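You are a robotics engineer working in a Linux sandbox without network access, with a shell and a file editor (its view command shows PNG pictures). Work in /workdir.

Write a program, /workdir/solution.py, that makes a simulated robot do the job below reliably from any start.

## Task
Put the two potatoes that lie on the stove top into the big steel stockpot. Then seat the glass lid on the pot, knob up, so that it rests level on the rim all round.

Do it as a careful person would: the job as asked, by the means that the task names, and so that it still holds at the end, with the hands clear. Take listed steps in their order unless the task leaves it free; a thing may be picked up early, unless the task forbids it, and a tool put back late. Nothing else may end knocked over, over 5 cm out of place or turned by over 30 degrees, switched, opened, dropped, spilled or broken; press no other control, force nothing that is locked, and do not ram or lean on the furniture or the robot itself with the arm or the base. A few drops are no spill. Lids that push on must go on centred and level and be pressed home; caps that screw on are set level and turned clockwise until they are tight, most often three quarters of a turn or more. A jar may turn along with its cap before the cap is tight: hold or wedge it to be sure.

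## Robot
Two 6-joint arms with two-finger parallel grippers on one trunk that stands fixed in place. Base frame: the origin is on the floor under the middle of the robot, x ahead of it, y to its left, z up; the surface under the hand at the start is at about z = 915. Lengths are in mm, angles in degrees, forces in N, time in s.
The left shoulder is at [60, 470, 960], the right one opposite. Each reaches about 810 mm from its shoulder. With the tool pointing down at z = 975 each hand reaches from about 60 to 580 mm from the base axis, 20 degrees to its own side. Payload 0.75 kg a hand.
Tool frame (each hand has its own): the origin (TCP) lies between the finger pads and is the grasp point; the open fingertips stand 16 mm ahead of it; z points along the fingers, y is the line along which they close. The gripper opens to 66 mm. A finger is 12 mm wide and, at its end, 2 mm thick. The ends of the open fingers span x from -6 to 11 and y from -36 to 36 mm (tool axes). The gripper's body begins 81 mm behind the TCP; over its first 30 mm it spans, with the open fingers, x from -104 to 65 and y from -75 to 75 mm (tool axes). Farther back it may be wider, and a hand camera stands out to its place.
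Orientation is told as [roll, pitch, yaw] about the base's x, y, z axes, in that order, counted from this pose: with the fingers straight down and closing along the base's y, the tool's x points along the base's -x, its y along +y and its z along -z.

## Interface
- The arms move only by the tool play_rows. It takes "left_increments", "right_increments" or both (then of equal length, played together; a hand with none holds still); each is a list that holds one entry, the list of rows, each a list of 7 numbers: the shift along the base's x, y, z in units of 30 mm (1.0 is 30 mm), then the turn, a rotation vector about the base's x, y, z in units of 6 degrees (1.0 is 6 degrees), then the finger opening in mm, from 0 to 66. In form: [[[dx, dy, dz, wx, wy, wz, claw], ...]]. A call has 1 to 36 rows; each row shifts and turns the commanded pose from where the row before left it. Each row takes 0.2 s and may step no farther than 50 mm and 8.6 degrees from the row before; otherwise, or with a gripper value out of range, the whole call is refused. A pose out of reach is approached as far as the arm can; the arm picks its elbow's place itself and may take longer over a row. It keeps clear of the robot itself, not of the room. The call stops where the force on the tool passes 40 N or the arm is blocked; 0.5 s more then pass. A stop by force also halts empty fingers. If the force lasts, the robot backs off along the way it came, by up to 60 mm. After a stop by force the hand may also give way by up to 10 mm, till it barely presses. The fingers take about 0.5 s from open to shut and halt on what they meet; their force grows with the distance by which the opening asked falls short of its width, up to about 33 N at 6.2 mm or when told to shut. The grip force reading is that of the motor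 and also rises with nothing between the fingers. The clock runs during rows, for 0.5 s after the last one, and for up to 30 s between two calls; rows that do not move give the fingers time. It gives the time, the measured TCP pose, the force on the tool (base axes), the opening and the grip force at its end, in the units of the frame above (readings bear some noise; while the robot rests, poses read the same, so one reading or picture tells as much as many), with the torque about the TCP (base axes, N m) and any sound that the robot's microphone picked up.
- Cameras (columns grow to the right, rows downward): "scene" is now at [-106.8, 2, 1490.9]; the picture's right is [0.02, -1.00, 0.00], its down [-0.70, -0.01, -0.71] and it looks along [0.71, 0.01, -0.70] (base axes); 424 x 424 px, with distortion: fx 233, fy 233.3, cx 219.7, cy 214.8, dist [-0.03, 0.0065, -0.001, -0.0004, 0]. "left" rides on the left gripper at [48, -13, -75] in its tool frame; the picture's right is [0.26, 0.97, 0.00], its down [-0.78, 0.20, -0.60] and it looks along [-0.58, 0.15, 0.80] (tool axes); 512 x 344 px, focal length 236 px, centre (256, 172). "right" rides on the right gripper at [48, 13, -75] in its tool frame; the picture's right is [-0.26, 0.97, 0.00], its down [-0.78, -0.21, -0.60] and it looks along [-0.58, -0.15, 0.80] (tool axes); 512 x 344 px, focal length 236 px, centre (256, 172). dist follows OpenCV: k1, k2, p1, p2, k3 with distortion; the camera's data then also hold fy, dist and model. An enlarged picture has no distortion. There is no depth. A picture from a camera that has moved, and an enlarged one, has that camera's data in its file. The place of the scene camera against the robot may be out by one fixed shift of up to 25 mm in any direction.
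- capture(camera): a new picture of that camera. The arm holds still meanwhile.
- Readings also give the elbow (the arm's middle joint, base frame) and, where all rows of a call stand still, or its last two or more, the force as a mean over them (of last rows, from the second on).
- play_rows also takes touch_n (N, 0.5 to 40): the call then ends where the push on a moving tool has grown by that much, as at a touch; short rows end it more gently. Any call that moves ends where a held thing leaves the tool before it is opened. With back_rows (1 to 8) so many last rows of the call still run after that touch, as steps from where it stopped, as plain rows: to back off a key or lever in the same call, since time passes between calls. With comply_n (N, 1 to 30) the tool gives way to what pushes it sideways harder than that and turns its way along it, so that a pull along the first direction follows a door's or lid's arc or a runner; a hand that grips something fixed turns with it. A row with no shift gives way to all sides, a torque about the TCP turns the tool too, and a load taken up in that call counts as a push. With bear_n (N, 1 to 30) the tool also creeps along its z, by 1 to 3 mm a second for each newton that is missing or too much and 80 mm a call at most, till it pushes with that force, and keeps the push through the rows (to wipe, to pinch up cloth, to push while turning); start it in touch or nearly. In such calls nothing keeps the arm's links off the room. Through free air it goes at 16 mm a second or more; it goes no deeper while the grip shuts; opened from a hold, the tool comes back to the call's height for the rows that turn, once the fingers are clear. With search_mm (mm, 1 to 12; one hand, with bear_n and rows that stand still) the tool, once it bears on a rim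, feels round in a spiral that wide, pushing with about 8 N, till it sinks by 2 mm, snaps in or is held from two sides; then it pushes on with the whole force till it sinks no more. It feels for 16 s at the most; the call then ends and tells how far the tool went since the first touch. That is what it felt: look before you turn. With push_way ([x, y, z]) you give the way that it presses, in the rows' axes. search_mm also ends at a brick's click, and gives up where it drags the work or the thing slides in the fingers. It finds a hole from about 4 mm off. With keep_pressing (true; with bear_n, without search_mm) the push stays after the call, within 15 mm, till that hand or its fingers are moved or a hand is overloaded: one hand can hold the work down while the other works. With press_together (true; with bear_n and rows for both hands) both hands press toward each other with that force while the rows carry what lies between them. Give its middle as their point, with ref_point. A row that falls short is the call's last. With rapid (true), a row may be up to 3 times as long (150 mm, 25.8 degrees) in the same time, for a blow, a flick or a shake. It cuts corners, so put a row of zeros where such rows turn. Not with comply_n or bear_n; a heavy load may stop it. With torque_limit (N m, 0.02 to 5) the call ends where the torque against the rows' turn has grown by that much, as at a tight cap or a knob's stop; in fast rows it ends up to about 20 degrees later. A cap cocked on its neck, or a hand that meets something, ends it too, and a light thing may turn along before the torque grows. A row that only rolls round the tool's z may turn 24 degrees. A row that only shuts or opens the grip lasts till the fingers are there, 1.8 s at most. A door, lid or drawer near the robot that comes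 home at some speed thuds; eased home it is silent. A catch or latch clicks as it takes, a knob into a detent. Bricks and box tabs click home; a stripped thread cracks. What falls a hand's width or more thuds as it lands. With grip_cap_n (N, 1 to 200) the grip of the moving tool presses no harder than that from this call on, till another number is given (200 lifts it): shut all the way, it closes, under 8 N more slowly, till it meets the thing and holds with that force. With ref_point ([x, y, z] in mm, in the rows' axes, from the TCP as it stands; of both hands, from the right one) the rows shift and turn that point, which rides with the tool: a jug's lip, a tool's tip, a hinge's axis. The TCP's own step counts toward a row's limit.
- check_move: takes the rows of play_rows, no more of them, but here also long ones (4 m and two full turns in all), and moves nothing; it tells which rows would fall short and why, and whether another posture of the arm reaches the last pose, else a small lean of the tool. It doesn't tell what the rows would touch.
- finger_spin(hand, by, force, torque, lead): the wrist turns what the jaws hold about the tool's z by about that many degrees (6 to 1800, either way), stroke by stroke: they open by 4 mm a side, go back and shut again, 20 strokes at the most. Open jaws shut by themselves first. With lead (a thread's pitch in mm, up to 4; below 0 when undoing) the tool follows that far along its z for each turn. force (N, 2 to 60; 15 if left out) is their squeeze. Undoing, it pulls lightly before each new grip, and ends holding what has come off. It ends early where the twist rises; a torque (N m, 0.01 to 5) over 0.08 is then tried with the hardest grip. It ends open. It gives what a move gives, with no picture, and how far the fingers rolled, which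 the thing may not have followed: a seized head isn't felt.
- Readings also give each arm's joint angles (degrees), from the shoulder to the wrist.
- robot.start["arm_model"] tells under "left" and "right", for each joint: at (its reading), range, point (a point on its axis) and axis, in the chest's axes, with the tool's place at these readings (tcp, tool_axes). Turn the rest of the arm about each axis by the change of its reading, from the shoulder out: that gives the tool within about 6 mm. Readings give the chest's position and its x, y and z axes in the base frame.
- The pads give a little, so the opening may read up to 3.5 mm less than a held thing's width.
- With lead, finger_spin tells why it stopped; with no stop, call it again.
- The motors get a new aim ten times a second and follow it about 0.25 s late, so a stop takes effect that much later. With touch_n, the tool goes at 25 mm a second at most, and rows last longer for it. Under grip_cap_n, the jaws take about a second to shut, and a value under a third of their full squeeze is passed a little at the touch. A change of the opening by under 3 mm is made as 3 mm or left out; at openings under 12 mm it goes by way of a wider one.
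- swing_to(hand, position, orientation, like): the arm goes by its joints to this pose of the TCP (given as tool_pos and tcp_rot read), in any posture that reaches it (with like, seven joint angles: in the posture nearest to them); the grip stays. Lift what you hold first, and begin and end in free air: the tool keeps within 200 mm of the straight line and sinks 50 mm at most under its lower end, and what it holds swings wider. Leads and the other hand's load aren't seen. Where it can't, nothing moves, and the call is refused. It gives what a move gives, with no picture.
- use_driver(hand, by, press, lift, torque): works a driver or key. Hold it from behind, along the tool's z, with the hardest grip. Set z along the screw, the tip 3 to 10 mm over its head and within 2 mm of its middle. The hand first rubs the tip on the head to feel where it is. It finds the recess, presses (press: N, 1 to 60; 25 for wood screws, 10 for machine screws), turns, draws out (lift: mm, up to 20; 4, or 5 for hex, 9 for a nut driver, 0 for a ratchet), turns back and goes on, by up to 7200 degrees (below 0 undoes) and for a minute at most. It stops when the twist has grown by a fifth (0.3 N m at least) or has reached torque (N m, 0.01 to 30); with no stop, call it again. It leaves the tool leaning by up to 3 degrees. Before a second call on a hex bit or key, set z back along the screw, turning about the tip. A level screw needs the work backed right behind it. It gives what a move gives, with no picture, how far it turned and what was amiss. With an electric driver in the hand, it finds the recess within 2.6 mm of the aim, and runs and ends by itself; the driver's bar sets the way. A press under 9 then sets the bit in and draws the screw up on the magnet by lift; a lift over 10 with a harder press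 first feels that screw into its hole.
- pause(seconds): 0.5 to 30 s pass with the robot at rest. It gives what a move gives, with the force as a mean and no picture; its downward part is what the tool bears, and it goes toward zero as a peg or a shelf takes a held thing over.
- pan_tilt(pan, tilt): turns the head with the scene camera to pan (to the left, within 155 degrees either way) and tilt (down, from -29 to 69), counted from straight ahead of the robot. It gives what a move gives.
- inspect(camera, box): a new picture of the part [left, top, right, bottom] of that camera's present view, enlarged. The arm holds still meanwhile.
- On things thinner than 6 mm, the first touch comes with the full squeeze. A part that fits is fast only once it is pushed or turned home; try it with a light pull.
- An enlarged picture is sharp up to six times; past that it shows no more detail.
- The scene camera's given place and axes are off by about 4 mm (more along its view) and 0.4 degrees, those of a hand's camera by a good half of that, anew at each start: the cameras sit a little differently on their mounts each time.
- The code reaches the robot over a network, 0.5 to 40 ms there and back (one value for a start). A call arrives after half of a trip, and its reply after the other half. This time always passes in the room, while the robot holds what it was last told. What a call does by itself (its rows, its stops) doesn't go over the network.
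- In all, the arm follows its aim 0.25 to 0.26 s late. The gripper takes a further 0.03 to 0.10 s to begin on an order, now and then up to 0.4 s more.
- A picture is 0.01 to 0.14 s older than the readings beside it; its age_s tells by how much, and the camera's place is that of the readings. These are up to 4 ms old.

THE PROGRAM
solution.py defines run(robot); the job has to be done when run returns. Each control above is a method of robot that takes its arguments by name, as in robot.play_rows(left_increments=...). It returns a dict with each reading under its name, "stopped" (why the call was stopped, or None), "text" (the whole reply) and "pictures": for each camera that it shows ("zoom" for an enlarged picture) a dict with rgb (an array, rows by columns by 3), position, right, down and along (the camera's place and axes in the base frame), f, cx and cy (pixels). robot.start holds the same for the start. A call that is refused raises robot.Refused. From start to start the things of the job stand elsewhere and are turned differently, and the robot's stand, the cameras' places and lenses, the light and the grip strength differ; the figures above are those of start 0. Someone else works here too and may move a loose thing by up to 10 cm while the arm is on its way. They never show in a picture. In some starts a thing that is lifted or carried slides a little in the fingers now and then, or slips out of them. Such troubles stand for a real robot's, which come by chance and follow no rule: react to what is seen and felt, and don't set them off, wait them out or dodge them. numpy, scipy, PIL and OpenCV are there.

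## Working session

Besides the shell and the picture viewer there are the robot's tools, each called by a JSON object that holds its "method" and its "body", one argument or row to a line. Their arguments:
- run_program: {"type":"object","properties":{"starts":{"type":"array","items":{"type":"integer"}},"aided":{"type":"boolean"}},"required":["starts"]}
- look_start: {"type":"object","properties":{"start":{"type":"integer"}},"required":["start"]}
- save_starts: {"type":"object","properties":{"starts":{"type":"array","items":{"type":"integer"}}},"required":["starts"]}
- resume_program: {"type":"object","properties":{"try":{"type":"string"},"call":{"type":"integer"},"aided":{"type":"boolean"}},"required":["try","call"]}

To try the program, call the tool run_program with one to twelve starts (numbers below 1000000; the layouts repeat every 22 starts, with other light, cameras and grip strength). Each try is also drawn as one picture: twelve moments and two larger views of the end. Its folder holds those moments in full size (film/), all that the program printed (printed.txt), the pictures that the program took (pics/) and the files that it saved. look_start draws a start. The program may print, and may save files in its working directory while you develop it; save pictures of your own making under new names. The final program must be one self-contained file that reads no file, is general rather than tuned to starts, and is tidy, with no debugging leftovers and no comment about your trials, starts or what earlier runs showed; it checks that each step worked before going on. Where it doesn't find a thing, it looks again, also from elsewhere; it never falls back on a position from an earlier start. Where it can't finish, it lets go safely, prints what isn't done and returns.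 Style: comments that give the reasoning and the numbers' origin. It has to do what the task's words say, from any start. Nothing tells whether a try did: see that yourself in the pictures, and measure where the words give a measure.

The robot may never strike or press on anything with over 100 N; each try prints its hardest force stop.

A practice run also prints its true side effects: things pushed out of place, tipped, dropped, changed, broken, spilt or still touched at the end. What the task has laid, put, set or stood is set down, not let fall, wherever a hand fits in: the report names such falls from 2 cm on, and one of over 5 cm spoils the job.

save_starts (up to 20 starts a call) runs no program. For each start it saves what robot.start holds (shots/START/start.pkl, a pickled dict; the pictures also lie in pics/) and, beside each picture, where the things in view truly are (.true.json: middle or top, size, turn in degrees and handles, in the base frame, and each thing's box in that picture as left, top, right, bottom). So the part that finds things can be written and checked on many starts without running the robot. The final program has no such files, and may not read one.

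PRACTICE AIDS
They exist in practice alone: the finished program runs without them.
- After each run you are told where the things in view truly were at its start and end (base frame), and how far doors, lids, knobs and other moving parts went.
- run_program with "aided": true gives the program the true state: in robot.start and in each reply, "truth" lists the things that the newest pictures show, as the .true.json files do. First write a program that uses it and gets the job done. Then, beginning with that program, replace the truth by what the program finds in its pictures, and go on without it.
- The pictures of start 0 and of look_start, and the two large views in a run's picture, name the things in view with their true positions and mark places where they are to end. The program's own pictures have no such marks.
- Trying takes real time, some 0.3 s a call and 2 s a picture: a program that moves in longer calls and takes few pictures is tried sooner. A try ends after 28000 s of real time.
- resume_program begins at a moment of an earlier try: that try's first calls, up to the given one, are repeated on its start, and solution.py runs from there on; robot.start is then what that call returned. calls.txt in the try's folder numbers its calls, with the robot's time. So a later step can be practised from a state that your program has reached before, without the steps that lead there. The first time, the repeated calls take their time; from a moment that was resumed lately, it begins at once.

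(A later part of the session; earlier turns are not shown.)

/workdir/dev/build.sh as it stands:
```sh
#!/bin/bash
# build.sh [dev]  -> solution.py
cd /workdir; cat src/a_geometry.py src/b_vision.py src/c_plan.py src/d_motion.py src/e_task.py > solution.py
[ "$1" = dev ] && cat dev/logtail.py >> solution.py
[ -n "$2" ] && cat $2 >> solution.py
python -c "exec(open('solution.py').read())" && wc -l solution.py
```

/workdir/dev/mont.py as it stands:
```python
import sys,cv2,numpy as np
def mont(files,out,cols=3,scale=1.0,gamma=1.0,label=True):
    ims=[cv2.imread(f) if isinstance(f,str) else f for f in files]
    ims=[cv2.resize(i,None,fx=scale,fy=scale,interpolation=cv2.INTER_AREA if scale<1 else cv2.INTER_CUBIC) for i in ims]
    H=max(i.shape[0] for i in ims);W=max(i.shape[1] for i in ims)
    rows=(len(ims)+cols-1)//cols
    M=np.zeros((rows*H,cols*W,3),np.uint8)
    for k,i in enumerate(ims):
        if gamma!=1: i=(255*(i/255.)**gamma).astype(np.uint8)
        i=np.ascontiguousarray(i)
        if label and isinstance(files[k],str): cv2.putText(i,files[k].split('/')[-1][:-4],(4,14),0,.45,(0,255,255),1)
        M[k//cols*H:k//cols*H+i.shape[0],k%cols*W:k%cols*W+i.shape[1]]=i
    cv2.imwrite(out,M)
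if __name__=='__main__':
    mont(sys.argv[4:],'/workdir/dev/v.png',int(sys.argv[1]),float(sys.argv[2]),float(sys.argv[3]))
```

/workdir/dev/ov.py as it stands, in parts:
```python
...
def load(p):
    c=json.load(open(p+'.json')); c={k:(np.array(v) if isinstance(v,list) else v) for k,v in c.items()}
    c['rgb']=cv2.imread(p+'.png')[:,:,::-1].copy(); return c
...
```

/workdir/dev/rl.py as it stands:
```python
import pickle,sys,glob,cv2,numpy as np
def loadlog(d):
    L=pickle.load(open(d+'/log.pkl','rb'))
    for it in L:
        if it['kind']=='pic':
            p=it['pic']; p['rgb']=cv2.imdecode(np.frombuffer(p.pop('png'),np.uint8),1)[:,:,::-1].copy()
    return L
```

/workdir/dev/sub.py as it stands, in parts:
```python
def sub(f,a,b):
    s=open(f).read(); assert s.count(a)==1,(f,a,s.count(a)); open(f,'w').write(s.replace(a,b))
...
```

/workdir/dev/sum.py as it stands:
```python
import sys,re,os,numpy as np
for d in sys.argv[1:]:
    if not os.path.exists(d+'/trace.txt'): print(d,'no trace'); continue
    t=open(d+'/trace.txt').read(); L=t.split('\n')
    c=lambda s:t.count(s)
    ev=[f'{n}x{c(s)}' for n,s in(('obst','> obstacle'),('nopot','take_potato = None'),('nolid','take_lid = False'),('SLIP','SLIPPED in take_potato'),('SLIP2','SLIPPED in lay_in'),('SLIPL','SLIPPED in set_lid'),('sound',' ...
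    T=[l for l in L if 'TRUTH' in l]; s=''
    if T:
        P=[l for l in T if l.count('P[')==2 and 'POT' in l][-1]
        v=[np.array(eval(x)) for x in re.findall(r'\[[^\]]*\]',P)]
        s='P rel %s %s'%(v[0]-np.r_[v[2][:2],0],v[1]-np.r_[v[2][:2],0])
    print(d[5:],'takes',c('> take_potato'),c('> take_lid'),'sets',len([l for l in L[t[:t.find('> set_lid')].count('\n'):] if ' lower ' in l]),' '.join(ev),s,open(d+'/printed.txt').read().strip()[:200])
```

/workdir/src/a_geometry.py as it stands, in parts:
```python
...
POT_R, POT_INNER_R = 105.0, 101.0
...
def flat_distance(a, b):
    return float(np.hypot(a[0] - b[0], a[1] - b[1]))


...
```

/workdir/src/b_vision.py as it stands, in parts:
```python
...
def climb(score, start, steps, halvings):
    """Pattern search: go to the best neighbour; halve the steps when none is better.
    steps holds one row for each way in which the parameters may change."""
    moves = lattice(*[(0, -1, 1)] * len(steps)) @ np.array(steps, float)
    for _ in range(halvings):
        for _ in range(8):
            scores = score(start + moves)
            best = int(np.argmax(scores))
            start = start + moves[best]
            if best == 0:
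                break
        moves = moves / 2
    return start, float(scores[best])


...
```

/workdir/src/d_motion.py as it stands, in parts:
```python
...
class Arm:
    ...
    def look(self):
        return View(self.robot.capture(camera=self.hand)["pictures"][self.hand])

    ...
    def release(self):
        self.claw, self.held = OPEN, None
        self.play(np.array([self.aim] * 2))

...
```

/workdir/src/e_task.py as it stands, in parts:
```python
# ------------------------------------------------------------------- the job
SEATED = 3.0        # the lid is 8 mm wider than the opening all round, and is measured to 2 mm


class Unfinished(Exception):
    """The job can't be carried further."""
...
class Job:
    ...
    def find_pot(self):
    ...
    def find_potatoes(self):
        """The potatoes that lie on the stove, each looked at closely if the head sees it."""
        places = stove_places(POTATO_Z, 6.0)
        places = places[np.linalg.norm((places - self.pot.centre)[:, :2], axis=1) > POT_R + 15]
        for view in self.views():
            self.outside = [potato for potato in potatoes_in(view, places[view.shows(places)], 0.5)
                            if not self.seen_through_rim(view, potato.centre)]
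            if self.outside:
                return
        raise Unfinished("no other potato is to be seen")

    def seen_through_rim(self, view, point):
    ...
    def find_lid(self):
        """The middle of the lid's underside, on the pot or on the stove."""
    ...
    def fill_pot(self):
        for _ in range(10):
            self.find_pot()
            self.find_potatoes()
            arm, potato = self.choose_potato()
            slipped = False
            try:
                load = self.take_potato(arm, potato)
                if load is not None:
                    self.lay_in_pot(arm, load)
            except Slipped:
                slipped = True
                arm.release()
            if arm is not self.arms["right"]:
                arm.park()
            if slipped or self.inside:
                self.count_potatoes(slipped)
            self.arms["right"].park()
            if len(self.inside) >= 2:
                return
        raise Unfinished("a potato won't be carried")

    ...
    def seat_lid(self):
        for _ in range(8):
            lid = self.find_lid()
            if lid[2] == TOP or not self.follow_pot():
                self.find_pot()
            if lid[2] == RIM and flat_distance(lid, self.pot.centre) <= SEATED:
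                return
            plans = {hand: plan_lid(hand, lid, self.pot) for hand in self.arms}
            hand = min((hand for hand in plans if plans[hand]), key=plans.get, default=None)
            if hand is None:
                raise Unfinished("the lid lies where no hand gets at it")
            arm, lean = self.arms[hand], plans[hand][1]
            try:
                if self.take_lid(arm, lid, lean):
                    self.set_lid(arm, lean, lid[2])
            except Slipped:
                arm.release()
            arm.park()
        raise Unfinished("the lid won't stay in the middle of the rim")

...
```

```bash
cd /workdir; cat dev/sub.py; python - <<'E'
exec(open('dev/sub.py').read())
sub(T,'''        """The potatoes that lie on the stove, each looked at closely if the head sees it."""''','''        """Note the potatoes that lie on the stove. False if none is to be seen."""''')
sub(T,'''            if self.outside:
                return
        raise Unfinished("no other potato is to be seen")
''','''            if self.outside:
                return True
        return False
''')
sub(T,'''        for _ in range(10):
            self.find_pot()
            self.find_potatoes()
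            arm, potato''','''        by_rim = 0      # potatoes that slipped out where they may have fallen into the pot
        for _ in range(10):
            self.find_pot()
            if not self.find_potatoes():
                if len(self.inside) + by_rim >= 2:
                    return      # it is nowhere on the stove, so the pot's near wall hides it
                raise Unfinished("no other potato is to be seen")
            arm, potato''')
sub(T,'''                slipped = True
                arm.release()
            if arm is not''','''                slipped = True
                by_rim += flat_distance(arm.point, self.pot.centre) < POT_R + 25
                arm.release()
            if arm is not''')
sub(T,'''SEATED = 3.0        # the lid is 8 mm wider than the opening all round, and is measured to 2 mm
''','''# The lid is 8 mm wider than the opening all round, and its place is measured to 2 mm.
SEATED, COVERING = 3.0, 5.5
''')
sub(T,'''        for _ in range(8):
            lid = self.find_lid()''','''        for allowed in [SEATED] * 5 + [COVERING] * 4:
            lid = self.find_lid()''')
sub(T,'''self.pot.centre) <= SEATED:''','''self.pot.centre) <= allowed:''')
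E
cat > dev/tail_high.py <<'E'
_fp=Job.follow_pot
def at_high(self):
    for arm in self.arms.values():
        if arm.held and arm.held>44: arm.look()
    return _fp(self)
Job.follow_pot=at_high
E
dev/build.sh dev dev/tail_high.py
```

```text
def sub(f,a,b):
    s=open(f).read(); assert s.count(a)==1,(f,a,s.count(a)); open(f,'w').write(s.replace(a,b))
A,B,C,D,T=['/workdir/src/'+n+'.py' for n in('a_geometry','b_vision','c_plan','d_motion','e_task')]
1407 solution.py
```

{"method": "run_program", "body": {
  "starts": [3001,3002,3003,3004,3005,3006,3007,3008,3009,3010,3011,3012],
  "aided": true
}}

```text
start 3001: the program ran to its end; ended at 171 s after 149 calls; force stops 0; side effects: none; picture: runs/017_start3001/film.png
truly, at the start (base frame, mm): potato middle [477.0, -351.0, 936.0], turned 114.0 degrees; stockpot middle [465.0, -73.0, 978.0], turned -179.0 degrees; potato middle [328.0, -283.0, 939.0], turned -166.0 degrees; stockpot lid middle [412.0, 224.0, 940.0], turned 171.0 degrees; oven mitt middle [480.0, -515.0, 943.0]; vent fan button middle [537.0, -365.0, 1432.0], slid to -0.0 (shut 0.0, open 3.0); cooktop light button middle [537.0, -303.0, 1432.0], slid to -0.0 (shut 0.0, open 3.0); utensil unit top drawer middle [500.0, 529.0, 805.0], slid to 0.0 (shut 0.0, open 400.0); microwave stop button middle [537.0, -365.0, 1497.0], slid to -0.0 (shut 0.0, open 3.0); microwave start button middle [537.0, -303.0, 1497.0], slid to -0.0 (shut 0.0, open 3.0)
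truly, at the end (base frame, mm): stockpot middle [466.0, -73.0, 978.0], turned -179.0 degrees; stockpot lid middle [464.0, -73.0, 1065.0], turned 151.0 degrees; oven mitt middle [480.0, -515.0, 943.0]; vent fan button middle [537.0, -365.0, 1432.0], slid to -0.0 (shut 0.0, open 3.0); cooktop light button middle [537.0, -303.0, 1432.0], slid to -0.0 (shut 0.0, open 3.0); microwave stop button middle [537.0, -365.0, 1497.0], slid to -0.0 (shut 0.0, open 3.0); microwave start button middle [537.0, -303.0, 1497.0], slid to -0.0 (shut 0.0, open 3.0); utensil unit top drawer middle [500.0, 529.0, 805.0], slid to 0.0 (shut 0.0, open 400.0)
truly, parts that move: vent fan button slides from 0 (shut) to 3 (open) mm: -0 at the start, -0 to -0 on the way, -0 at the end; cooktop light button slides from 0 (shut) to 3 (open) mm: -0 at the start, -0 to -0 on the way, -0 at the end; utensil unit top drawer slides from 0 (shut) to 400 (open) mm: 0 at the start, 0 to 0 on the way, 0 at the end; microwave stop button slides from 0 (shut) to 3 (open) mm: -0 at the start, -0 to -0 on the way, -0 at the end; microwave start button slides from 0 (shut) to 3 (open) mm: -0 at the start, -0 to -0 on the way, -0 at the end; oven door turns from 0 (shut) to 88 (open) degrees: -0 at the start, -0 to -0 on the way, -0 at the end; oven knob turns from 0 (shut) to 300 (open) degrees: 0 at the start, 0 to 0 on the way, 0 at the end; back right burner knob turns from 0 (shut) to 270 (open) degrees: 0 at the start, 0 to 0 on the way, 0 at the end

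start 3002: the program ran to its end; ended at 175 s after 169 calls; force stops 0; side effects: none; picture: runs/017_start3002/film.png
truly, at the start (base frame, mm): potato middle [617.0, -269.0, 936.0], turned 39.0 degrees; stockpot middle [536.0, -45.0, 978.0], turned -173.0 degrees; potato middle [501.0, -295.0, 939.0], turned 83.0 degrees; stockpot lid middle [627.0, 261.0, 940.0], turned 89.0 degrees; oven mitt middle [630.0, -465.0, 943.0]
truly, at the end (base frame, mm): stockpot middle [536.0, -45.0, 978.0], turned -173.0 degrees; stockpot lid middle [536.0, -44.0, 1065.0], turned 59.0 degrees; oven mitt middle [630.0, -465.0, 943.0]
truly, parts that move: vent fan button slides from 0 (shut) to 3 (open) mm: -0 at the start, -0 to -0 on the way, -0 at the end; cooktop light button slides from 0 (shut) to 3 (open) mm: -0 at the start, -0 to -0 on the way, -0 at the end; microwave stop button slides from 0 (shut) to 3 (open) mm: -0 at the start, -0 to -0 on the way, -0 at the end; microwave start button slides from 0 (shut) to 3 (open) mm: -0 at the start, -0 to -0 on the way, -0 at the end; oven knob turns from 0 (shut) to 300 (open) degrees: 0 at the start, 0 to 0 on the way, 0 at the end; back right burner knob turns from 0 (shut) to 270 (open) degrees: 0 at the start, 0 to 0 on the way, 0 at the end; oven door turns from 0 (shut) to 88 (open) degrees: -0 at the start, -0 to -0 on the way, -0 at the end; front right burner knob turns from 0 (shut) to 270 (open) degrees: 0 at the start, 0 to 0 on the way, 0 at the end

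start 3003: the program ran to its end; ended at 161 s after 147 calls; force stops 0; side effects: none; picture: runs/017_start3003/film.png
truly, at the start (base frame, mm): potato middle [545.0, -308.0, 936.0], turned 162.0 degrees; stockpot middle [500.0, -37.0, 978.0], turned 90.0 degrees; potato middle [418.0, -244.0, 939.0], turned -25.0 degrees; stockpot lid middle [480.0, 203.0, 940.0], turned 0.0 degrees; oven mitt middle [530.0, -515.0, 943.0]; vent fan button middle [587.0, -365.0, 1432.0], slid to -0.0 (shut 0.0, open 3.0); cooktop light button middle [587.0, -303.0, 1432.0], slid to -0.0 (shut 0.0, open 3.0); utensil unit top drawer middle [550.0, 529.0, 805.0], slid to 0.0 (shut 0.0, open 400.0)
truly, at the end (base frame, mm): stockpot middle [500.0, -37.0, 978.0], turned 90.0 degrees; stockpot lid middle [499.0, -37.0, 1065.0], turned -16.0 degrees; oven mitt middle [530.0, -515.0, 943.0]; vent fan button middle [587.0, -365.0, 1432.0], slid to -0.0 (shut 0.0, open 3.0); cooktop light button middle [587.0, -303.0, 1432.0], slid to -0.0 (shut 0.0, open 3.0)
truly, parts that move: vent fan button slides from 0 (shut) to 3 (open) mm: -0 at the start, -0 to -0 on the way, -0 at the end; cooktop light button slides from 0 (shut) to 3 (open) mm: -0 at the start, -0 to -0 on the way, -0 at the end; utensil unit top drawer slides from 0 (shut) to 400 (open) mm: 0 at the start, 0 to 0 on the way, 0 at the end; microwave start button slides from 0 (shut) to 3 (open) mm: -0 at the start, -0 to -0 on the way, -0 at the end; microwave stop button slides from 0 (shut) to 3 (open) mm: -0 at the start, -0 to -0 on the way, -0 at the end; oven door turns from 0 (shut) to 88 (open) degrees: -0 at the start, -0 to -0 on the way, -0 at the end; oven knob turns from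 0 (shut) to 300 (open) degrees: 0 at the start, 0 to 0 on the way, 0 at the end; back left burner knob turns from 0 (shut) to 270 (open) degrees: 0 at the start, 0 to 0 on the way, 0 at the end

start 3004: the program ran to its end; ended at 183 s after 172 calls; force stops 0; side effects: none; picture: runs/017_start3004/film.png
truly, at the start (base frame, mm): potato middle [489.0, -255.0, 936.0], turned -79.0 degrees; stockpot middle [530.0, -30.0, 978.0], turned 90.0 degrees; potato middle [344.0, -206.0, 939.0], turned -67.0 degrees; stockpot lid middle [443.0, 263.0, 940.0], turned 82.0 degrees; oven mitt middle [480.0, -465.0, 943.0]; vent fan button middle [537.0, -315.0, 1432.0], slid to -0.0 (shut 0.0, open 3.0); utensil unit top drawer middle [500.0, 579.0, 805.0], slid to 0.0 (shut 0.0, open 400.0); cooktop light button middle [537.0, -253.0, 1432.0], slid to -0.0 (shut 0.0, open 3.0); microwave stop button middle [537.0, -315.0, 1497.0], slid to -0.0 (shut 0.0, open 3.0)
truly, at the end (base frame, mm): stockpot middle [531.0, -27.0, 978.0], turned 89.0 degrees; stockpot lid middle [529.0, -26.0, 1065.0], turned 59.0 degrees; oven mitt middle [480.0, -465.0, 943.0]; vent fan button middle [537.0, -315.0, 1432.0], slid to -0.0 (shut 0.0, open 3.0); cooktop light button middle [537.0, -253.0, 1432.0], slid to -0.0 (shut 0.0, open 3.0); microwave stop button middle [537.0, -315.0, 1497.0], slid to -0.0 (shut 0.0, open 3.0)
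truly, parts that move: vent fan button slides from 0 (shut) to 3 (open) mm: -0 at the start, -0 to -0 on the way, -0 at the end; utensil unit top drawer slides from 0 (shut) to 400 (open) mm: 0 at the start, 0 to 0 on the way, 0 at the end; cooktop light button slides from 0 (shut) to 3 (open) mm: -0 at the start, -0 to -0 on the way, -0 at the end; microwave stop button slides from 0 (shut) to 3 (open) mm: -0 at the start, -0 to -0 on the way, -0 at the end; microwave start button slides from 0 (shut) to 3 (open) mm: -0 at the start, -0 to -0 on the way, -0 at the end; oven door turns from 0 (shut) to 88 (open) degrees: -0 at the start, -0 to -0 on the way, -0 at the end; oven knob turns from 0 (shut) to 300 (open) degrees: 0 at the start, 0 to 0 on the way, 0 at the end; back right burner knob turns from 0 (shut) to 270 (open) degrees: 0 at the start, 0 to 0 on the way, 0 at the end

start 3005: the program ran to its end; ended at 243 s after 248 calls; force stops 0; side effects: none; picture: runs/017_start3005/film.png
truly, at the start (base frame, mm): potato middle [600.0, -278.0, 936.0], turned -2.0 degrees; stockpot middle [543.0, -80.0, 978.0], turned 90.0 degrees; potato middle [544.0, -363.0, 939.0], turned -3.0 degrees; stockpot lid middle [591.0, 220.0, 940.0], turned -162.0 degrees; oven mitt middle [530.0, -515.0, 943.0]; vent fan button middle [587.0, -365.0, 1432.0], slid to -0.0 (shut 0.0, open 3.0); cooktop light button middle [587.0, -303.0, 1432.0], slid to -0.0 (shut 0.0, open 3.0); utensil unit top drawer middle [550.0, 529.0, 805.0], slid to 0.0 (shut 0.0, open 400.0)
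truly, at the end (base frame, mm): stockpot middle [549.0, -75.0, 978.0], turned 90.0 degrees; stockpot lid middle [548.0, -76.0, 1065.0], turned 170.0 degrees; oven mitt middle [530.0, -515.0, 943.0]; vent fan button middle [587.0, -365.0, 1432.0], slid to -0.0 (shut 0.0, open 3.0); cooktop light button middle [587.0, -303.0, 1432.0], slid to -0.0 (shut 0.0, open 3.0)
truly, parts that move: vent fan button slides from 0 (shut) to 3 (open) mm: -0 at the start, -0 to -0 on the way, -0 at the end; cooktop light button slides from 0 (shut) to 3 (open) mm: -0 at the start, -0 to -0 on the way, -0 at the end; utensil unit top drawer slides from 0 (shut) to 400 (open) mm: 0 at the start, 0 to 0 on the way, 0 at the end; front right burner knob turns from 0 (shut) to 270 (open) degrees: 0 at the start, 0 to 0 on the way, 0 at the end; back right burner knob turns from 0 (shut) to 270 (open) degrees: 0 at the start, 0 to 0 on the way, 0 at the end; microwave stop button slides from 0 (shut) to 3 (open) mm: -0 at the start, -0 to -0 on the way, -0 at the end; microwave start button slides from 0 (shut) to 3 (open) mm: -0 at the start, -0 to -0 on the way, -0 at the end; oven knob turns from 0 (shut) to 300 (open) degrees: 0 at the start, 0 to 0 on the way, 0 at the end

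start 3006: the program ran to its end; ended at 183 s after 179 calls; force stops 0; side effects: none; picture: runs/017_start3006/film.png
truly, at the start (base frame, mm): potato middle [638.0, -278.0, 936.0], turned -2.0 degrees; stockpot middle [540.0, -87.0, 978.0], turned 171.0 degrees; potato middle [462.0, -287.0, 939.0], turned 108.0 degrees; stockpot lid middle [595.0, 202.0, 940.0], turned -173.0 degrees; oven mitt middle [530.0, -515.0, 943.0]; vent fan button middle [587.0, -365.0, 1432.0], slid to -0.0 (shut 0.0, open 3.0); cooktop light button middle [587.0, -303.0, 1432.0], slid to -0.0 (shut 0.0, open 3.0); utensil unit top drawer middle [550.0, 529.0, 805.0], slid to 0.0 (shut 0.0, open 400.0)
truly, at the end (base frame, mm): stockpot middle [541.0, -86.0, 978.0], turned 170.0 degrees; stockpot lid middle [539.0, -86.0, 1065.0], turned 156.0 degrees; oven mitt middle [530.0, -515.0, 943.0]; vent fan button middle [587.0, -365.0, 1432.0], slid to -0.0 (shut 0.0, open 3.0); cooktop light button middle [587.0, -303.0, 1432.0], slid to -0.0 (shut 0.0, open 3.0)
truly, parts that move: vent fan button slides from 0 (shut) to 3 (open) mm: -0 at the start, -0 to -0 on the way, -0 at the end; cooktop light button slides from 0 (shut) to 3 (open) mm: -0 at the start, -0 to -0 on the way, -0 at the end; utensil unit top drawer slides from 0 (shut) to 400 (open) mm: 0 at the start, 0 to 0 on the way, 0 at the end; front right burner knob turns from 0 (shut) to 270 (open) degrees: 0 at the start, 0 to 0 on the way, 0 at the end; back right burner knob turns from 0 (shut) to 270 (open) degrees: 0 at the start, 0 to 0 on the way, 0 at the end; oven knob turns from 0 (shut) to 300 (open) degrees: 0 at the start, 0 to 0 on the way, 0 at the end; back left burner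 knob turns from 0 (shut) to 270 (open) degrees: 0 at the start, 0 to 0 on the way, 0 at the end; microwave turntable turns from 0 (shut) to 360 (open) degrees: 0 at the start, 0 to 0 on the way, 0 at the end

start 3007: the program ran to its end; ended at 143 s after 131 calls; force stops 0; side effects: none; picture: runs/017_start3007/film.png
truly, at the start (base frame, mm): potato middle [619.0, -228.0, 936.0], turned -2.0 degrees; stockpot middle [447.0, -29.0, 978.0], turned 159.0 degrees; potato middle [423.0, -272.0, 939.0], turned 59.0 degrees; stockpot lid middle [525.0, 279.0, 940.0], turned 93.0 degrees; oven mitt middle [480.0, -465.0, 943.0]; vent fan button middle [537.0, -315.0, 1432.0], slid to -0.0 (shut 0.0, open 3.0); utensil unit top drawer middle [500.0, 579.0, 805.0], slid to 0.0 (shut 0.0, open 400.0); cooktop light button middle [537.0, -253.0, 1432.0], slid to -0.0 (shut 0.0, open 3.0); microwave stop button middle [537.0, -315.0, 1497.0], slid to -0.0 (shut 0.0, open 3.0)
truly, at the end (base frame, mm): stockpot middle [447.0, -29.0, 978.0], turned 160.0 degrees; stockpot lid middle [447.0, -30.0, 1065.0], turned 62.0 degrees; oven mitt middle [480.0, -465.0, 943.0]; vent fan button middle [537.0, -315.0, 1432.0], slid to -0.0 (shut 0.0, open 3.0); cooktop light button middle [537.0, -253.0, 1432.0], slid to -0.0 (shut 0.0, open 3.0); microwave stop button middle [537.0, -315.0, 1497.0], slid to -0.0 (shut 0.0, open 3.0)
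truly, parts that move: vent fan button slides from 0 (shut) to 3 (open) mm: -0 at the start, -0 to -0 on the way, -0 at the end; utensil unit top drawer slides from 0 (shut) to 400 (open) mm: 0 at the start, 0 to 0 on the way, 0 at the end; cooktop light button slides from 0 (shut) to 3 (open) mm: -0 at the start, -0 to -0 on the way, -0 at the end; microwave stop button slides from 0 (shut) to 3 (open) mm: -0 at the start, -0 to -0 on the way, -0 at the end; front right burner knob turns from 0 (shut) to 270 (open) degrees: 0 at the start, 0 to 0 on the way, 0 at the end; back right burner knob turns from 0 (shut) to 270 (open) degrees: 0 at the start, 0 to 0 on the way, 0 at the end; microwave start button slides from 0 (shut) to 3 (open) mm: -0 at the start, -0 to -0 on the way, -0 at the end; oven knob turns from 0 (shut) to 300 (open) degrees: 0 at the start, 0 to 0 on the way, 0 at the end

start 3008: the program ran to its end; ended at 261 s after 250 calls; force stops 1, the hardest at 40 N; side effects: none; picture: runs/017_start3008/film.png
truly, at the start (base frame, mm): potato middle [593.0, -261.0, 936.0], turned 65.0 degrees; stockpot middle [541.0, -30.0, 978.0], turned 90.0 degrees; potato middle [382.0, -158.0, 939.0], turned -179.0 degrees; stockpot lid middle [521.0, 210.0, 940.0], turned 0.0 degrees; oven mitt middle [530.0, -465.0, 943.0]; vent fan button middle [587.0, -315.0, 1432.0], slid to -0.0 (shut 0.0, open 3.0); utensil unit top drawer middle [550.0, 579.0, 805.0], slid to 0.0 (shut 0.0, open 400.0)
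truly, at the end (base frame, mm): stockpot middle [542.0, -30.0, 978.0], turned 90.0 degrees; stockpot lid middle [541.0, -29.0, 1065.0], turned -22.0 degrees; oven mitt middle [530.0, -465.0, 943.0]; vent fan button middle [587.0, -315.0, 1432.0], slid to -0.0 (shut 0.0, open 3.0); cooktop light button middle [587.0, -253.0, 1432.0], slid to -0.0 (shut 0.0, open 3.0)
truly, parts that move: vent fan button slides from 0 (shut) to 3 (open) mm: -0 at the start, -0 to -0 on the way, -0 at the end; utensil unit top drawer slides from 0 (shut) to 400 (open) mm: 0 at the start, 0 to 0 on the way, 0 at the end; cooktop light button slides from 0 (shut) to 3 (open) mm: -0 at the start, -0 to -0 on the way, -0 at the end; oven door turns from 0 (shut) to 88 (open) degrees: -0 at the start, -0 to -0 on the way, -0 at the end; oven knob turns from 0 (shut) to 300 (open) degrees: 0 at the start, 0 to 0 on the way, 0 at the end; back right burner knob turns from 0 (shut) to 270 (open) degrees: 0 at the start, 0 to 0 on the way, 0 at the end; back left burner knob turns from 0 (shut) to 270 (open) degrees: 0 at the start, 0 to 0 on the way, 0 at the end; front right burner knob turns from 0 (shut) to 270 (open) degrees: 0 at the start, 0 to 0 on the way, 0 at the end

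start 3009: the program ran to its end; ended at 127 s after 113 calls; force stops 0; side effects: none; picture: runs/017_start3009/film.png
truly, at the start (base frame, mm): potato middle [427.0, -257.0, 936.0], turned -118.0 degrees; stockpot middle [391.0, -10.0, 978.0], turned 176.0 degrees; potato middle [311.0, -265.0, 939.0], turned -102.0 degrees; stockpot lid middle [454.0, 243.0, 940.0], turned 3.0 degrees; oven mitt middle [480.0, -465.0, 943.0]; vent fan button middle [537.0, -315.0, 1432.0], slid to -0.0 (shut 0.0, open 3.0); utensil unit top drawer middle [500.0, 579.0, 805.0], slid to 0.0 (shut 0.0, open 400.0); cooktop light button middle [537.0, -253.0, 1432.0], slid to -0.0 (shut 0.0, open 3.0); microwave stop button middle [537.0, -315.0, 1497.0], slid to -0.0 (shut 0.0, open 3.0)
truly, at the end (base frame, mm): stockpot middle [391.0, -10.0, 978.0], turned 176.0 degrees; stockpot lid middle [389.0, -9.0, 1065.0], turned -22.0 degrees; oven mitt middle [480.0, -465.0, 943.0]; vent fan button middle [537.0, -315.0, 1432.0], slid to -0.0 (shut 0.0, open 3.0); cooktop light button middle [537.0, -253.0, 1432.0], slid to -0.0 (shut 0.0, open 3.0); microwave stop button middle [537.0, -315.0, 1497.0], slid to -0.0 (shut 0.0, open 3.0)
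truly, parts that move: vent fan button slides from 0 (shut) to 3 (open) mm: -0 at the start, -0 to -0 on the way, -0 at the end; utensil unit top drawer slides from 0 (shut) to 400 (open) mm: 0 at the start, 0 to 0 on the way, 0 at the end; cooktop light button slides from 0 (shut) to 3 (open) mm: -0 at the start, -0 to -0 on the way, -0 at the end; microwave stop button slides from 0 (shut) to 3 (open) mm: -0 at the start, -0 to -0 on the way, -0 at the end; microwave start button slides from 0 (shut) to 3 (open) mm: -0 at the start, -0 to -0 on the way, -0 at the end; oven door turns from 0 (shut) to 88 (open) degrees: -0 at the start, -0 to -0 on the way, -0 at the end; oven knob turns from 0 (shut) to 300 (open) degrees: 0 at the start, 0 to 0 on the way, 0 at the end; back right burner knob turns from 0 (shut) to 270 (open) degrees: 0 at the start, 0 to 0 on the way, 0 at the end

start 3010: the program ran to its end; ended at 178 s after 164 calls; force stops 0; side effects: none; picture: runs/017_start3010/film.png
truly, at the start (base frame, mm): potato middle [581.0, -278.0, 936.0], turned -2.0 degrees; stockpot middle [438.0, -46.0, 978.0], turned 7.0 degrees; potato middle [399.0, -325.0, 939.0], turned -94.0 degrees; stockpot lid middle [479.0, 223.0, 940.0], turned -78.0 degrees; oven mitt middle [480.0, -515.0, 943.0]; vent fan button middle [537.0, -365.0, 1432.0], slid to -0.0 (shut 0.0, open 3.0); cooktop light button middle [537.0, -303.0, 1432.0], slid to -0.0 (shut 0.0, open 3.0); utensil unit top drawer middle [500.0, 529.0, 805.0], slid to 0.0 (shut 0.0, open 400.0); microwave stop button middle [537.0, -365.0, 1497.0], slid to -0.0 (shut 0.0, open 3.0); microwave start button middle [537.0, -303.0, 1497.0], slid to -0.0 (shut 0.0, open 3.0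)
truly, at the end (base frame, mm): stockpot middle [438.0, -46.0, 978.0], turned 7.0 degrees; stockpot lid middle [438.0, -47.0, 1065.0], turned -101.0 degrees; oven mitt middle [480.0, -515.0, 943.0]; vent fan button middle [537.0, -365.0, 1432.0], slid to -0.0 (shut 0.0, open 3.0); cooktop light button middle [537.0, -303.0, 1432.0], slid to -0.0 (shut 0.0, open 3.0); microwave stop button middle [537.0, -365.0, 1497.0], slid to -0.0 (shut 0.0, open 3.0); microwave start button middle [537.0, -303.0, 1497.0], slid to -0.0 (shut 0.0, open 3.0)
truly, parts that move: vent fan button slides from 0 (shut) to 3 (open) mm: -0 at the start, -0 to -0 on the way, -0 at the end; cooktop light button slides from 0 (shut) to 3 (open) mm: -0 at the start, -0 to -0 on the way, -0 at the end; utensil unit top drawer slides from 0 (shut) to 400 (open) mm: 0 at the start, 0 to 0 on the way, 0 at the end; microwave stop button slides from 0 (shut) to 3 (open) mm: -0 at the start, -0 to -0 on the way, -0 at the end; microwave start button slides from 0 (shut) to 3 (open) mm: -0 at the start, -0 to -0 on the way, -0 at the end; front right burner knob turns from 0 (shut) to 270 (open) degrees: 0 at the start, 0 to 0 on the way, 0 at the end; back right burner knob turns from 0 (shut) to 270 (open) degrees: 0 at the start, 0 to 0 on the way, 0 at the end; oven knob turns from 0 (shut) to 300 (open) degrees: 0 at the start, 0 to 0 on the way, 0 at the end

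start 3011: the program ran to its end; ended at 168 s after 151 calls; force stops 0; side effects: none; picture: runs/017_start3011/film.png
truly, at the start (base frame, mm): potato middle [498.0, -355.0, 936.0], turned 1.0 degrees; stockpot middle [450.0, -63.0, 978.0], turned 90.0 degrees; potato middle [340.0, -328.0, 939.0], turned -61.0 degrees; stockpot lid middle [430.0, 177.0, 940.0], turned 0.0 degrees; cooktop light button middle [537.0, -353.0, 1432.0], slid to -0.0 (shut 0.0, open 3.0); vent fan button middle [537.0, -415.0, 1432.0], slid to -0.0 (shut 0.0, open 3.0); microwave start button middle [537.0, -353.0, 1497.0], slid to -0.0 (shut 0.0, open 3.0); utensil unit top drawer middle [500.0, 479.0, 805.0], slid to 0.0 (shut 0.0, open 400.0); microwave stop button middle [537.0, -415.0, 1497.0], slid to -0.0 (shut 0.0, open 3.0); sandwich bags box middle [680.0, 640.0, 985.0], turned -70.0 degrees
truly, at the end (base frame, mm): stockpot middle [450.0, -63.0, 978.0], turned 90.0 degrees; stockpot lid middle [449.0, -63.0, 1065.0], turned -18.0 degrees; oven mitt middle [480.0, -565.0, 943.0]; vent fan button middle [537.0, -415.0, 1432.0], slid to -0.0 (shut 0.0, open 3.0); cooktop light button middle [537.0, -353.0, 1432.0], slid to -0.0 (shut 0.0, open 3.0); microwave stop button middle [537.0, -415.0, 1497.0], slid to -0.0 (shut 0.0, open 3.0); microwave start button middle [537.0, -353.0, 1497.0], slid to -0.0 (shut 0.0, open 3.0); utensil unit top drawer middle [500.0, 479.0, 805.0], slid to 0.0 (shut 0.0, open 400.0)
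truly, parts that move: cooktop light button slides from 0 (shut) to 3 (open) mm: -0 at the start, -0 to -0 on the way, -0 at the end; vent fan button slides from 0 (shut) to 3 (open) mm: -0 at the start, -0 to -0 on the way, -0 at the end; microwave start button slides from 0 (shut) to 3 (open) mm: -0 at the start, -0 to -0 on the way, -0 at the end; utensil unit top drawer slides from 0 (shut) to 400 (open) mm: 0 at the start, 0 to 0 on the way, 0 at the end; microwave stop button slides from 0 (shut) to 3 (open) mm: -0 at the start, -0 to -0 on the way, -0 at the end; oven door turns from 0 (shut) to 88 (open) degrees: -0 at the start, -0 to -0 on the way, -0 at the end; oven knob turns from 0 (shut) to 300 (open) degrees: 0 at the start, 0 to 0 on the way, 0 at the end; back left burner knob turns from 0 (shut) to 270 (open) degrees: 0 at the start, 0 to 0 on the way, 0 at the end

start 3012: the program ran to its end; ended at 196 s after 186 calls; force stops 0; side effects: none; picture: runs/017_start3012/film.png
truly, at the start (base frame, mm): potato middle [547.0, -339.0, 936.0], turned 149.0 degrees; stockpot middle [367.0, -80.0, 978.0], turned 90.0 degrees; potato middle [345.0, -346.0, 939.0], turned 3.0 degrees; stockpot lid middle [393.0, 219.0, 940.0], turned 164.0 degrees; oven mitt middle [480.0, -515.0, 943.0]; vent fan button middle [537.0, -365.0, 1432.0], slid to -0.0 (shut 0.0, open 3.0); cooktop light button middle [537.0, -303.0, 1432.0], slid to -0.0 (shut 0.0, open 3.0); utensil unit top drawer middle [500.0, 529.0, 805.0], slid to 0.0 (shut 0.0, open 400.0); microwave stop button middle [537.0, -365.0, 1497.0], slid to -0.0 (shut 0.0, open 3.0); microwave start button middle [537.0, -303.0, 1497.0], slid to -0.0 (shut 0.0, open 3.0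)
truly, at the end (base frame, mm): stockpot middle [367.0, -80.0, 978.0], turned 90.0 degrees; stockpot lid middle [367.0, -81.0, 1065.0], turned 141.0 degrees; oven mitt middle [480.0, -515.0, 943.0]; vent fan button middle [537.0, -365.0, 1432.0], slid to -0.0 (shut 0.0, open 3.0); cooktop light button middle [537.0, -303.0, 1432.0], slid to -0.0 (shut 0.0, open 3.0); microwave stop button middle [537.0, -365.0, 1497.0], slid to -0.0 (shut 0.0, open 3.0); microwave start button middle [537.0, -303.0, 1497.0], slid to -0.0 (shut 0.0, open 3.0)
truly, parts that move: vent fan button slides from 0 (shut) to 3 (open) mm: -0 at the start, -0 to -0 on the way, -0 at the end; cooktop light button slides from 0 (shut) to 3 (open) mm: -0 at the start, -0 to -0 on the way, -0 at the end; utensil unit top drawer slides from 0 (shut) to 400 (open) mm: 0 at the start, 0 to 0 on the way, 0 at the end; microwave stop button slides from 0 (shut) to 3 (open) mm: -0 at the start, -0 to -0 on the way, -0 at the end; microwave start button slides from 0 (shut) to 3 (open) mm: -0 at the start, -0 to -0 on the way, -0 at the end; oven knob turns from 0 (shut) to 300 (open) degrees: 0 at the start, 0 to 0 on the way, 0 at the end; back right burner knob turns from 0 (shut) to 270 (open) degrees: 0 at the start, 0 to 0 on the way, 0 at the end; oven door turns from 0 (shut) to 88 (open) degrees: -0 at the start, -0 to -0 on the way, -0 at the end
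```

```bash
cd /workdir; python dev/sum.py runs/017*; grep -h -B3 -A3 "SLIPPED in reach" runs/017*/trace.txt | cut -c1-200; cat dev/show.py
```

```text
017_start3001 takes 2 2 sets 3  P rel [ 59  -6 945] [  9  55 941] 
017_start3002 takes 2 2 sets 3  P rel [ 55   2 944] [ 14  56 942] 
017_start3003 takes 2 2 sets 3  P rel [ 10  57 944] [ 56   6 941] 
017_start3004 takes 2 2 sets 4  P rel [ 57  11 944] [  7  55 940] 
017_start3005 takes 2 2 sets 6 obstx2 P rel [  2  58 944] [ 72 -17 947] 
017_start3006 takes 2 2 sets 3  P rel [ 10  58 944] [ 64 -20 941] 
017_start3007 takes 2 1 sets 2  P rel [ 58   5 944] [ 11  56 941] 
017_start3008 takes 2 5 sets 3 SLIPLx3 stopx4 P rel [ 63   6 944] [  2  62 942] 
017_start3009 takes 2 1 sets 2  P rel [ 58   8 945] [ -9  55 944] 
017_start3010 takes 2 2 sets 2 SLIPLx1 stopx1 P rel [ 59  -4 945] [  7  57 941] 
017_start3011 takes 2 2 sets 3  P rel [ 48   2 944] [  4  58 941] 
017_start3012 takes 2 3 sets 4 SLIPLx2 stopx2 P rel [ 60  -4 944] [-10  50 941] 
 120  125.1 > set_lid (, left, 50.00, 915.00)
 122  127.0  reach l [519.2 216.1 973.6  50.    0.    0. ] -> True off [0.3 0.9 1.1] op 41.5
 123  128.0  [stopped] stopped in row 1 (left hand): the held thing left the tool; the comman
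 123  128.0  SLIPPED in reach
 123  128.0  SLIPPED in set_lid
 124  130.3 release = None
 125  132.3 reach l [ 520.6  219.5 1130.    51.5   -0.1   -1.2] -> True off [ 1.1 -2.5  8.4] op 66.0
--
 182  192.0 take_lid = True
 182  192.0 > set_lid (, right, 56.00, 1040.00)
 183  193.7  [stopped] stopped in row 2 (right hand): the held thing left the tool; the comma
 183  193.7  SLIPPED in reach
 183  193.7  SLIPPED in set_lid
 184  195.0 release = None
 185  195.8 reach r [ 511.9    3.2 1130.    55.8    0.5    0.1] -> True off [-0.4  0.3 11.3] op 65.8
--
 199  211.2 > set_lid (, right, 54.00, 1040.00)
 200  212.1  reach r [ 512.6    3.1 1123.1   54.     0.     0. ] -> True off [-0.8  1.5 -7.6] op 38.9
 201  214.0  [stopped] stopped in row 5 (right hand): the held thing left the tool; the comma
 201  214.0  SLIPPED in reach
 201  214.0  SLIPPED in set_lid
 202  215.5 release = None
 203  220.0 reach r [ 250. -400. 1170.    0.    0.    0.] -> True off [ 0.6 -0.8 13.5] op 66.0
--
 106  115.3  reach l [476.8 224.3 988.1  48.    0.    0. ] -> True off [-1.5  0.   0.4] op 40.7
 107  116.4  reach l [476.8 224.3 988.1  48.    0.    0. ] -> True off [-0.4 -0.6 -4.2] op 40.7
 108  118.7  [stopped] stopped in row 6 (left hand): the held thing left the tool; the comman
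 108  118.7  SLIPPED in reach
 108  118.7  SLIPPED in set_lid
 109  120.0 release = None
 110  121.1 reach l [ 475.4  223.9 1130.    49.4   -0.4   -0.1] -> True off [ 0.2 -0.4  7.8] op 65.8
--
  95  102.2  reach l [392.4 217.  982.3  46.    0.    0. ] -> True off [-0.7  0.6 -0.4] op 39.2
  96  102.9  reach l [392.4 217.  982.3  46.    0.    0. ] -> True off [1.3 1.7 0.9] op 39.2
  97  105.0  [stopped] stopped in row 6 (left hand): the held thing left the tool; the comman
  97  105.0  SLIPPED in reach
  97  105.0  SLIPPED in set_lid
  98  106.8 release = None
  99  107.9 reach l [ 393.   219.3 1130.    47.3    0.6    0.3] -> True off [ 0.2 -0.8  5.3] op 66.0
--
 120  128.9  reach l [396.  219.  982.8  46.    0.    0. ] -> True off [-0.8 -0.9  0.4] op 39.8
 121  129.7  reach l [396.  219.  982.8  46.    0.    0. ] -> True off [-0.7 -0.8  1.6] op 39.8
 122  132.0  [stopped] stopped in row 7 (left hand): the held thing left the tool; the comman
 122  132.0  SLIPPED in reach
 122  132.0  SLIPPED in set_lid
 123  133.3 release = None
 124  134.2 reach l [ 399.3  221.8 1130.    47.3    0.4   -0.5] -> True off [-0.7 -0.5  4.9] op 65.6
import sys; sys.path.insert(0,'dev')
from rl import *
from mont import mont
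# show.py cols scale gamma cam tags runs...
cols,scale,gamma=int(sys.argv[1]),float(sys.argv[2]),float(sys.argv[3]); cam=sys.argv[4]; tags=sys.argv[5].split(',')
ims=[]
for d in sys.argv[6:]:
    L=loadlog(d); seen={}
    for i,it in enumerate(L):
        if it['kind']!='pic' or (cam!='any' and (it['cam']=='scene')!=(cam=='scene')): continue
        k=seen[it['tag']]=seen.get(it['tag'],-1)+1
        if it['tag'] in tags or f"{it['tag']}:{k}" in tags:
            im=np.ascontiguousarray(it['pic']['rgb'][:,:,::-1]); cv2.putText(im,f"{d.split('_')[-1]} {i} {it['tag']}",(4,14),0,.5,(0,255,255),1); ims.append(im)
mont(ims,'dev/v.png',cols,scale,gamma)
```

```bash
cd /workdir; cat > dev/gripgeo.py <<'E'
import sys,pickle,numpy as np
exec(open('src/a_geometry.py').read())
np.set_printoptions(precision=1,suppress=True,linewidth=200)
rows=[]
for d in sys.argv[1:]:
    try: L=pickle.load(open(d+'/log.pkl','rb'))
    except Exception: continue
    lid=None
    for i,it in enumerate(L):
        if it['kind']=='pic' and it['truth']:
            for t in it['truth']:
                if t['name']=='stockpot lid': lid=np.array(t['centre'],float)
        if it['kind']=='play_rows' and it['tag']=='grip':
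            h=[k for k in it['kw'] if 'incr' in k][0].split('_')[0]; r=it['read']; op=r[h+'_opening']
            if not 33<op<46: continue
            ops=[]; slip=False
            for n in L[i+1:]:
                if n['kind']!='play_rows': continue
                if n['tag']=='release': break
                ops.append(n['read'][h+'_opening'])
                if n['read']['stopped'] and 'left the tool' in n['read']['stopped']: slip=True; z=n['read'][h+'_tool_pos']; t=n['read']['time']-r['time']
            rows.append((slip,d[9:],h[0],op,r[h+'_grip_force'],min([o for o in ops if o>20] or [op]),(np.array(z)-r[h+'_tool_pos'],round(t,1)) if slip else ''))
for r in rows:
    if r[0]: print(r)
ok=[r for r in rows if not r[0]]
print(len(ok),'held: opening',np.percentile([r[3] for r in ok],[0,10,50,90,100]),'force',np.percentile([r[4] for r in ok],[0,10,50,90,100]),'min op',np.percentile([r[5] for r in ok],[0,10,50,90,100]))
E
python dev/gripgeo.py runs/01[2-7]*; for s in 3008 3010 3012; do grep -h -A8 "SLIPPED in set_lid" runs/017_start$s/trace.txt | grep TRUTH; done; python dev/show.py 4 0.7 0.8 hand take_lid:2,take_lid:5,take_lid:8,take_lid:11,take_lid:14 runs/017_start3008 runs/017_start3012
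```

```text
(True, 'start2008', 'l', 39.6, 32.9, 39.6, (array([ -1.9,   0.8, 118.8]), 4.7))
(True, 'start3008', 'l', 40.5, 32.3, 40.3, (array([ 1.6,  3.4, 31.6]), 2.9))
(True, 'start3008', 'r', 39.3, 32.8, 39.3, (array([ 0.6,  1.1, 26.8]), 1.7))
(True, 'start3008', 'r', 38.9, 33.3, 38.9, (array([ 26.4, -26.7,  38.2]), 2.8))
(True, 'start3010', 'l', 40.7, 33.2, 40.7, (array([ -1.3,  -0.5, 114.2]), 5.0))
(True, 'start3012', 'l', 39.4, 33.0, 39.2, (array([  0.5,   2. , 114.9]), 4.7))
(True, 'start3012', 'l', 39.8, 32.7, 39.8, (array([  3.1,   2.5, 130.9]), 4.7))
95 held: opening [37.6 38.4 40.  41.  41.3] force [19.8 21.1 32.1 33.2 33.6] min op [37.3 38.2 39.8 41.  41.3]
 127  136.4      TRUTH P[605, -23, 944] P[544, 32, 942] POT[541, -30, 978] LID[520, 209, 940]
 187  200.5      TRUTH P[605, -23, 944] P[544, 32, 942] POT[541, -30, 978] LID[515, -6, 1065]
 204  220.0      TRUTH P[605, -24, 944] P[544, 32, 942] POT[542, -30, 978] LID[533, -24, 1065]
 112  125.2      TRUTH P[497, -50, 945] P[445, 11, 941] POT[438, -46, 978] LID[480, 222, 940]
 101  112.2      TRUTH P[427, -84, 944] P[357, -30, 941] POT[367, -80, 978] LID[396, 219, 940]
 126  138.6      TRUTH P[427, -84, 944] P[357, -30, 941] POT[367, -80, 978] LID[397, 217, 940]
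```

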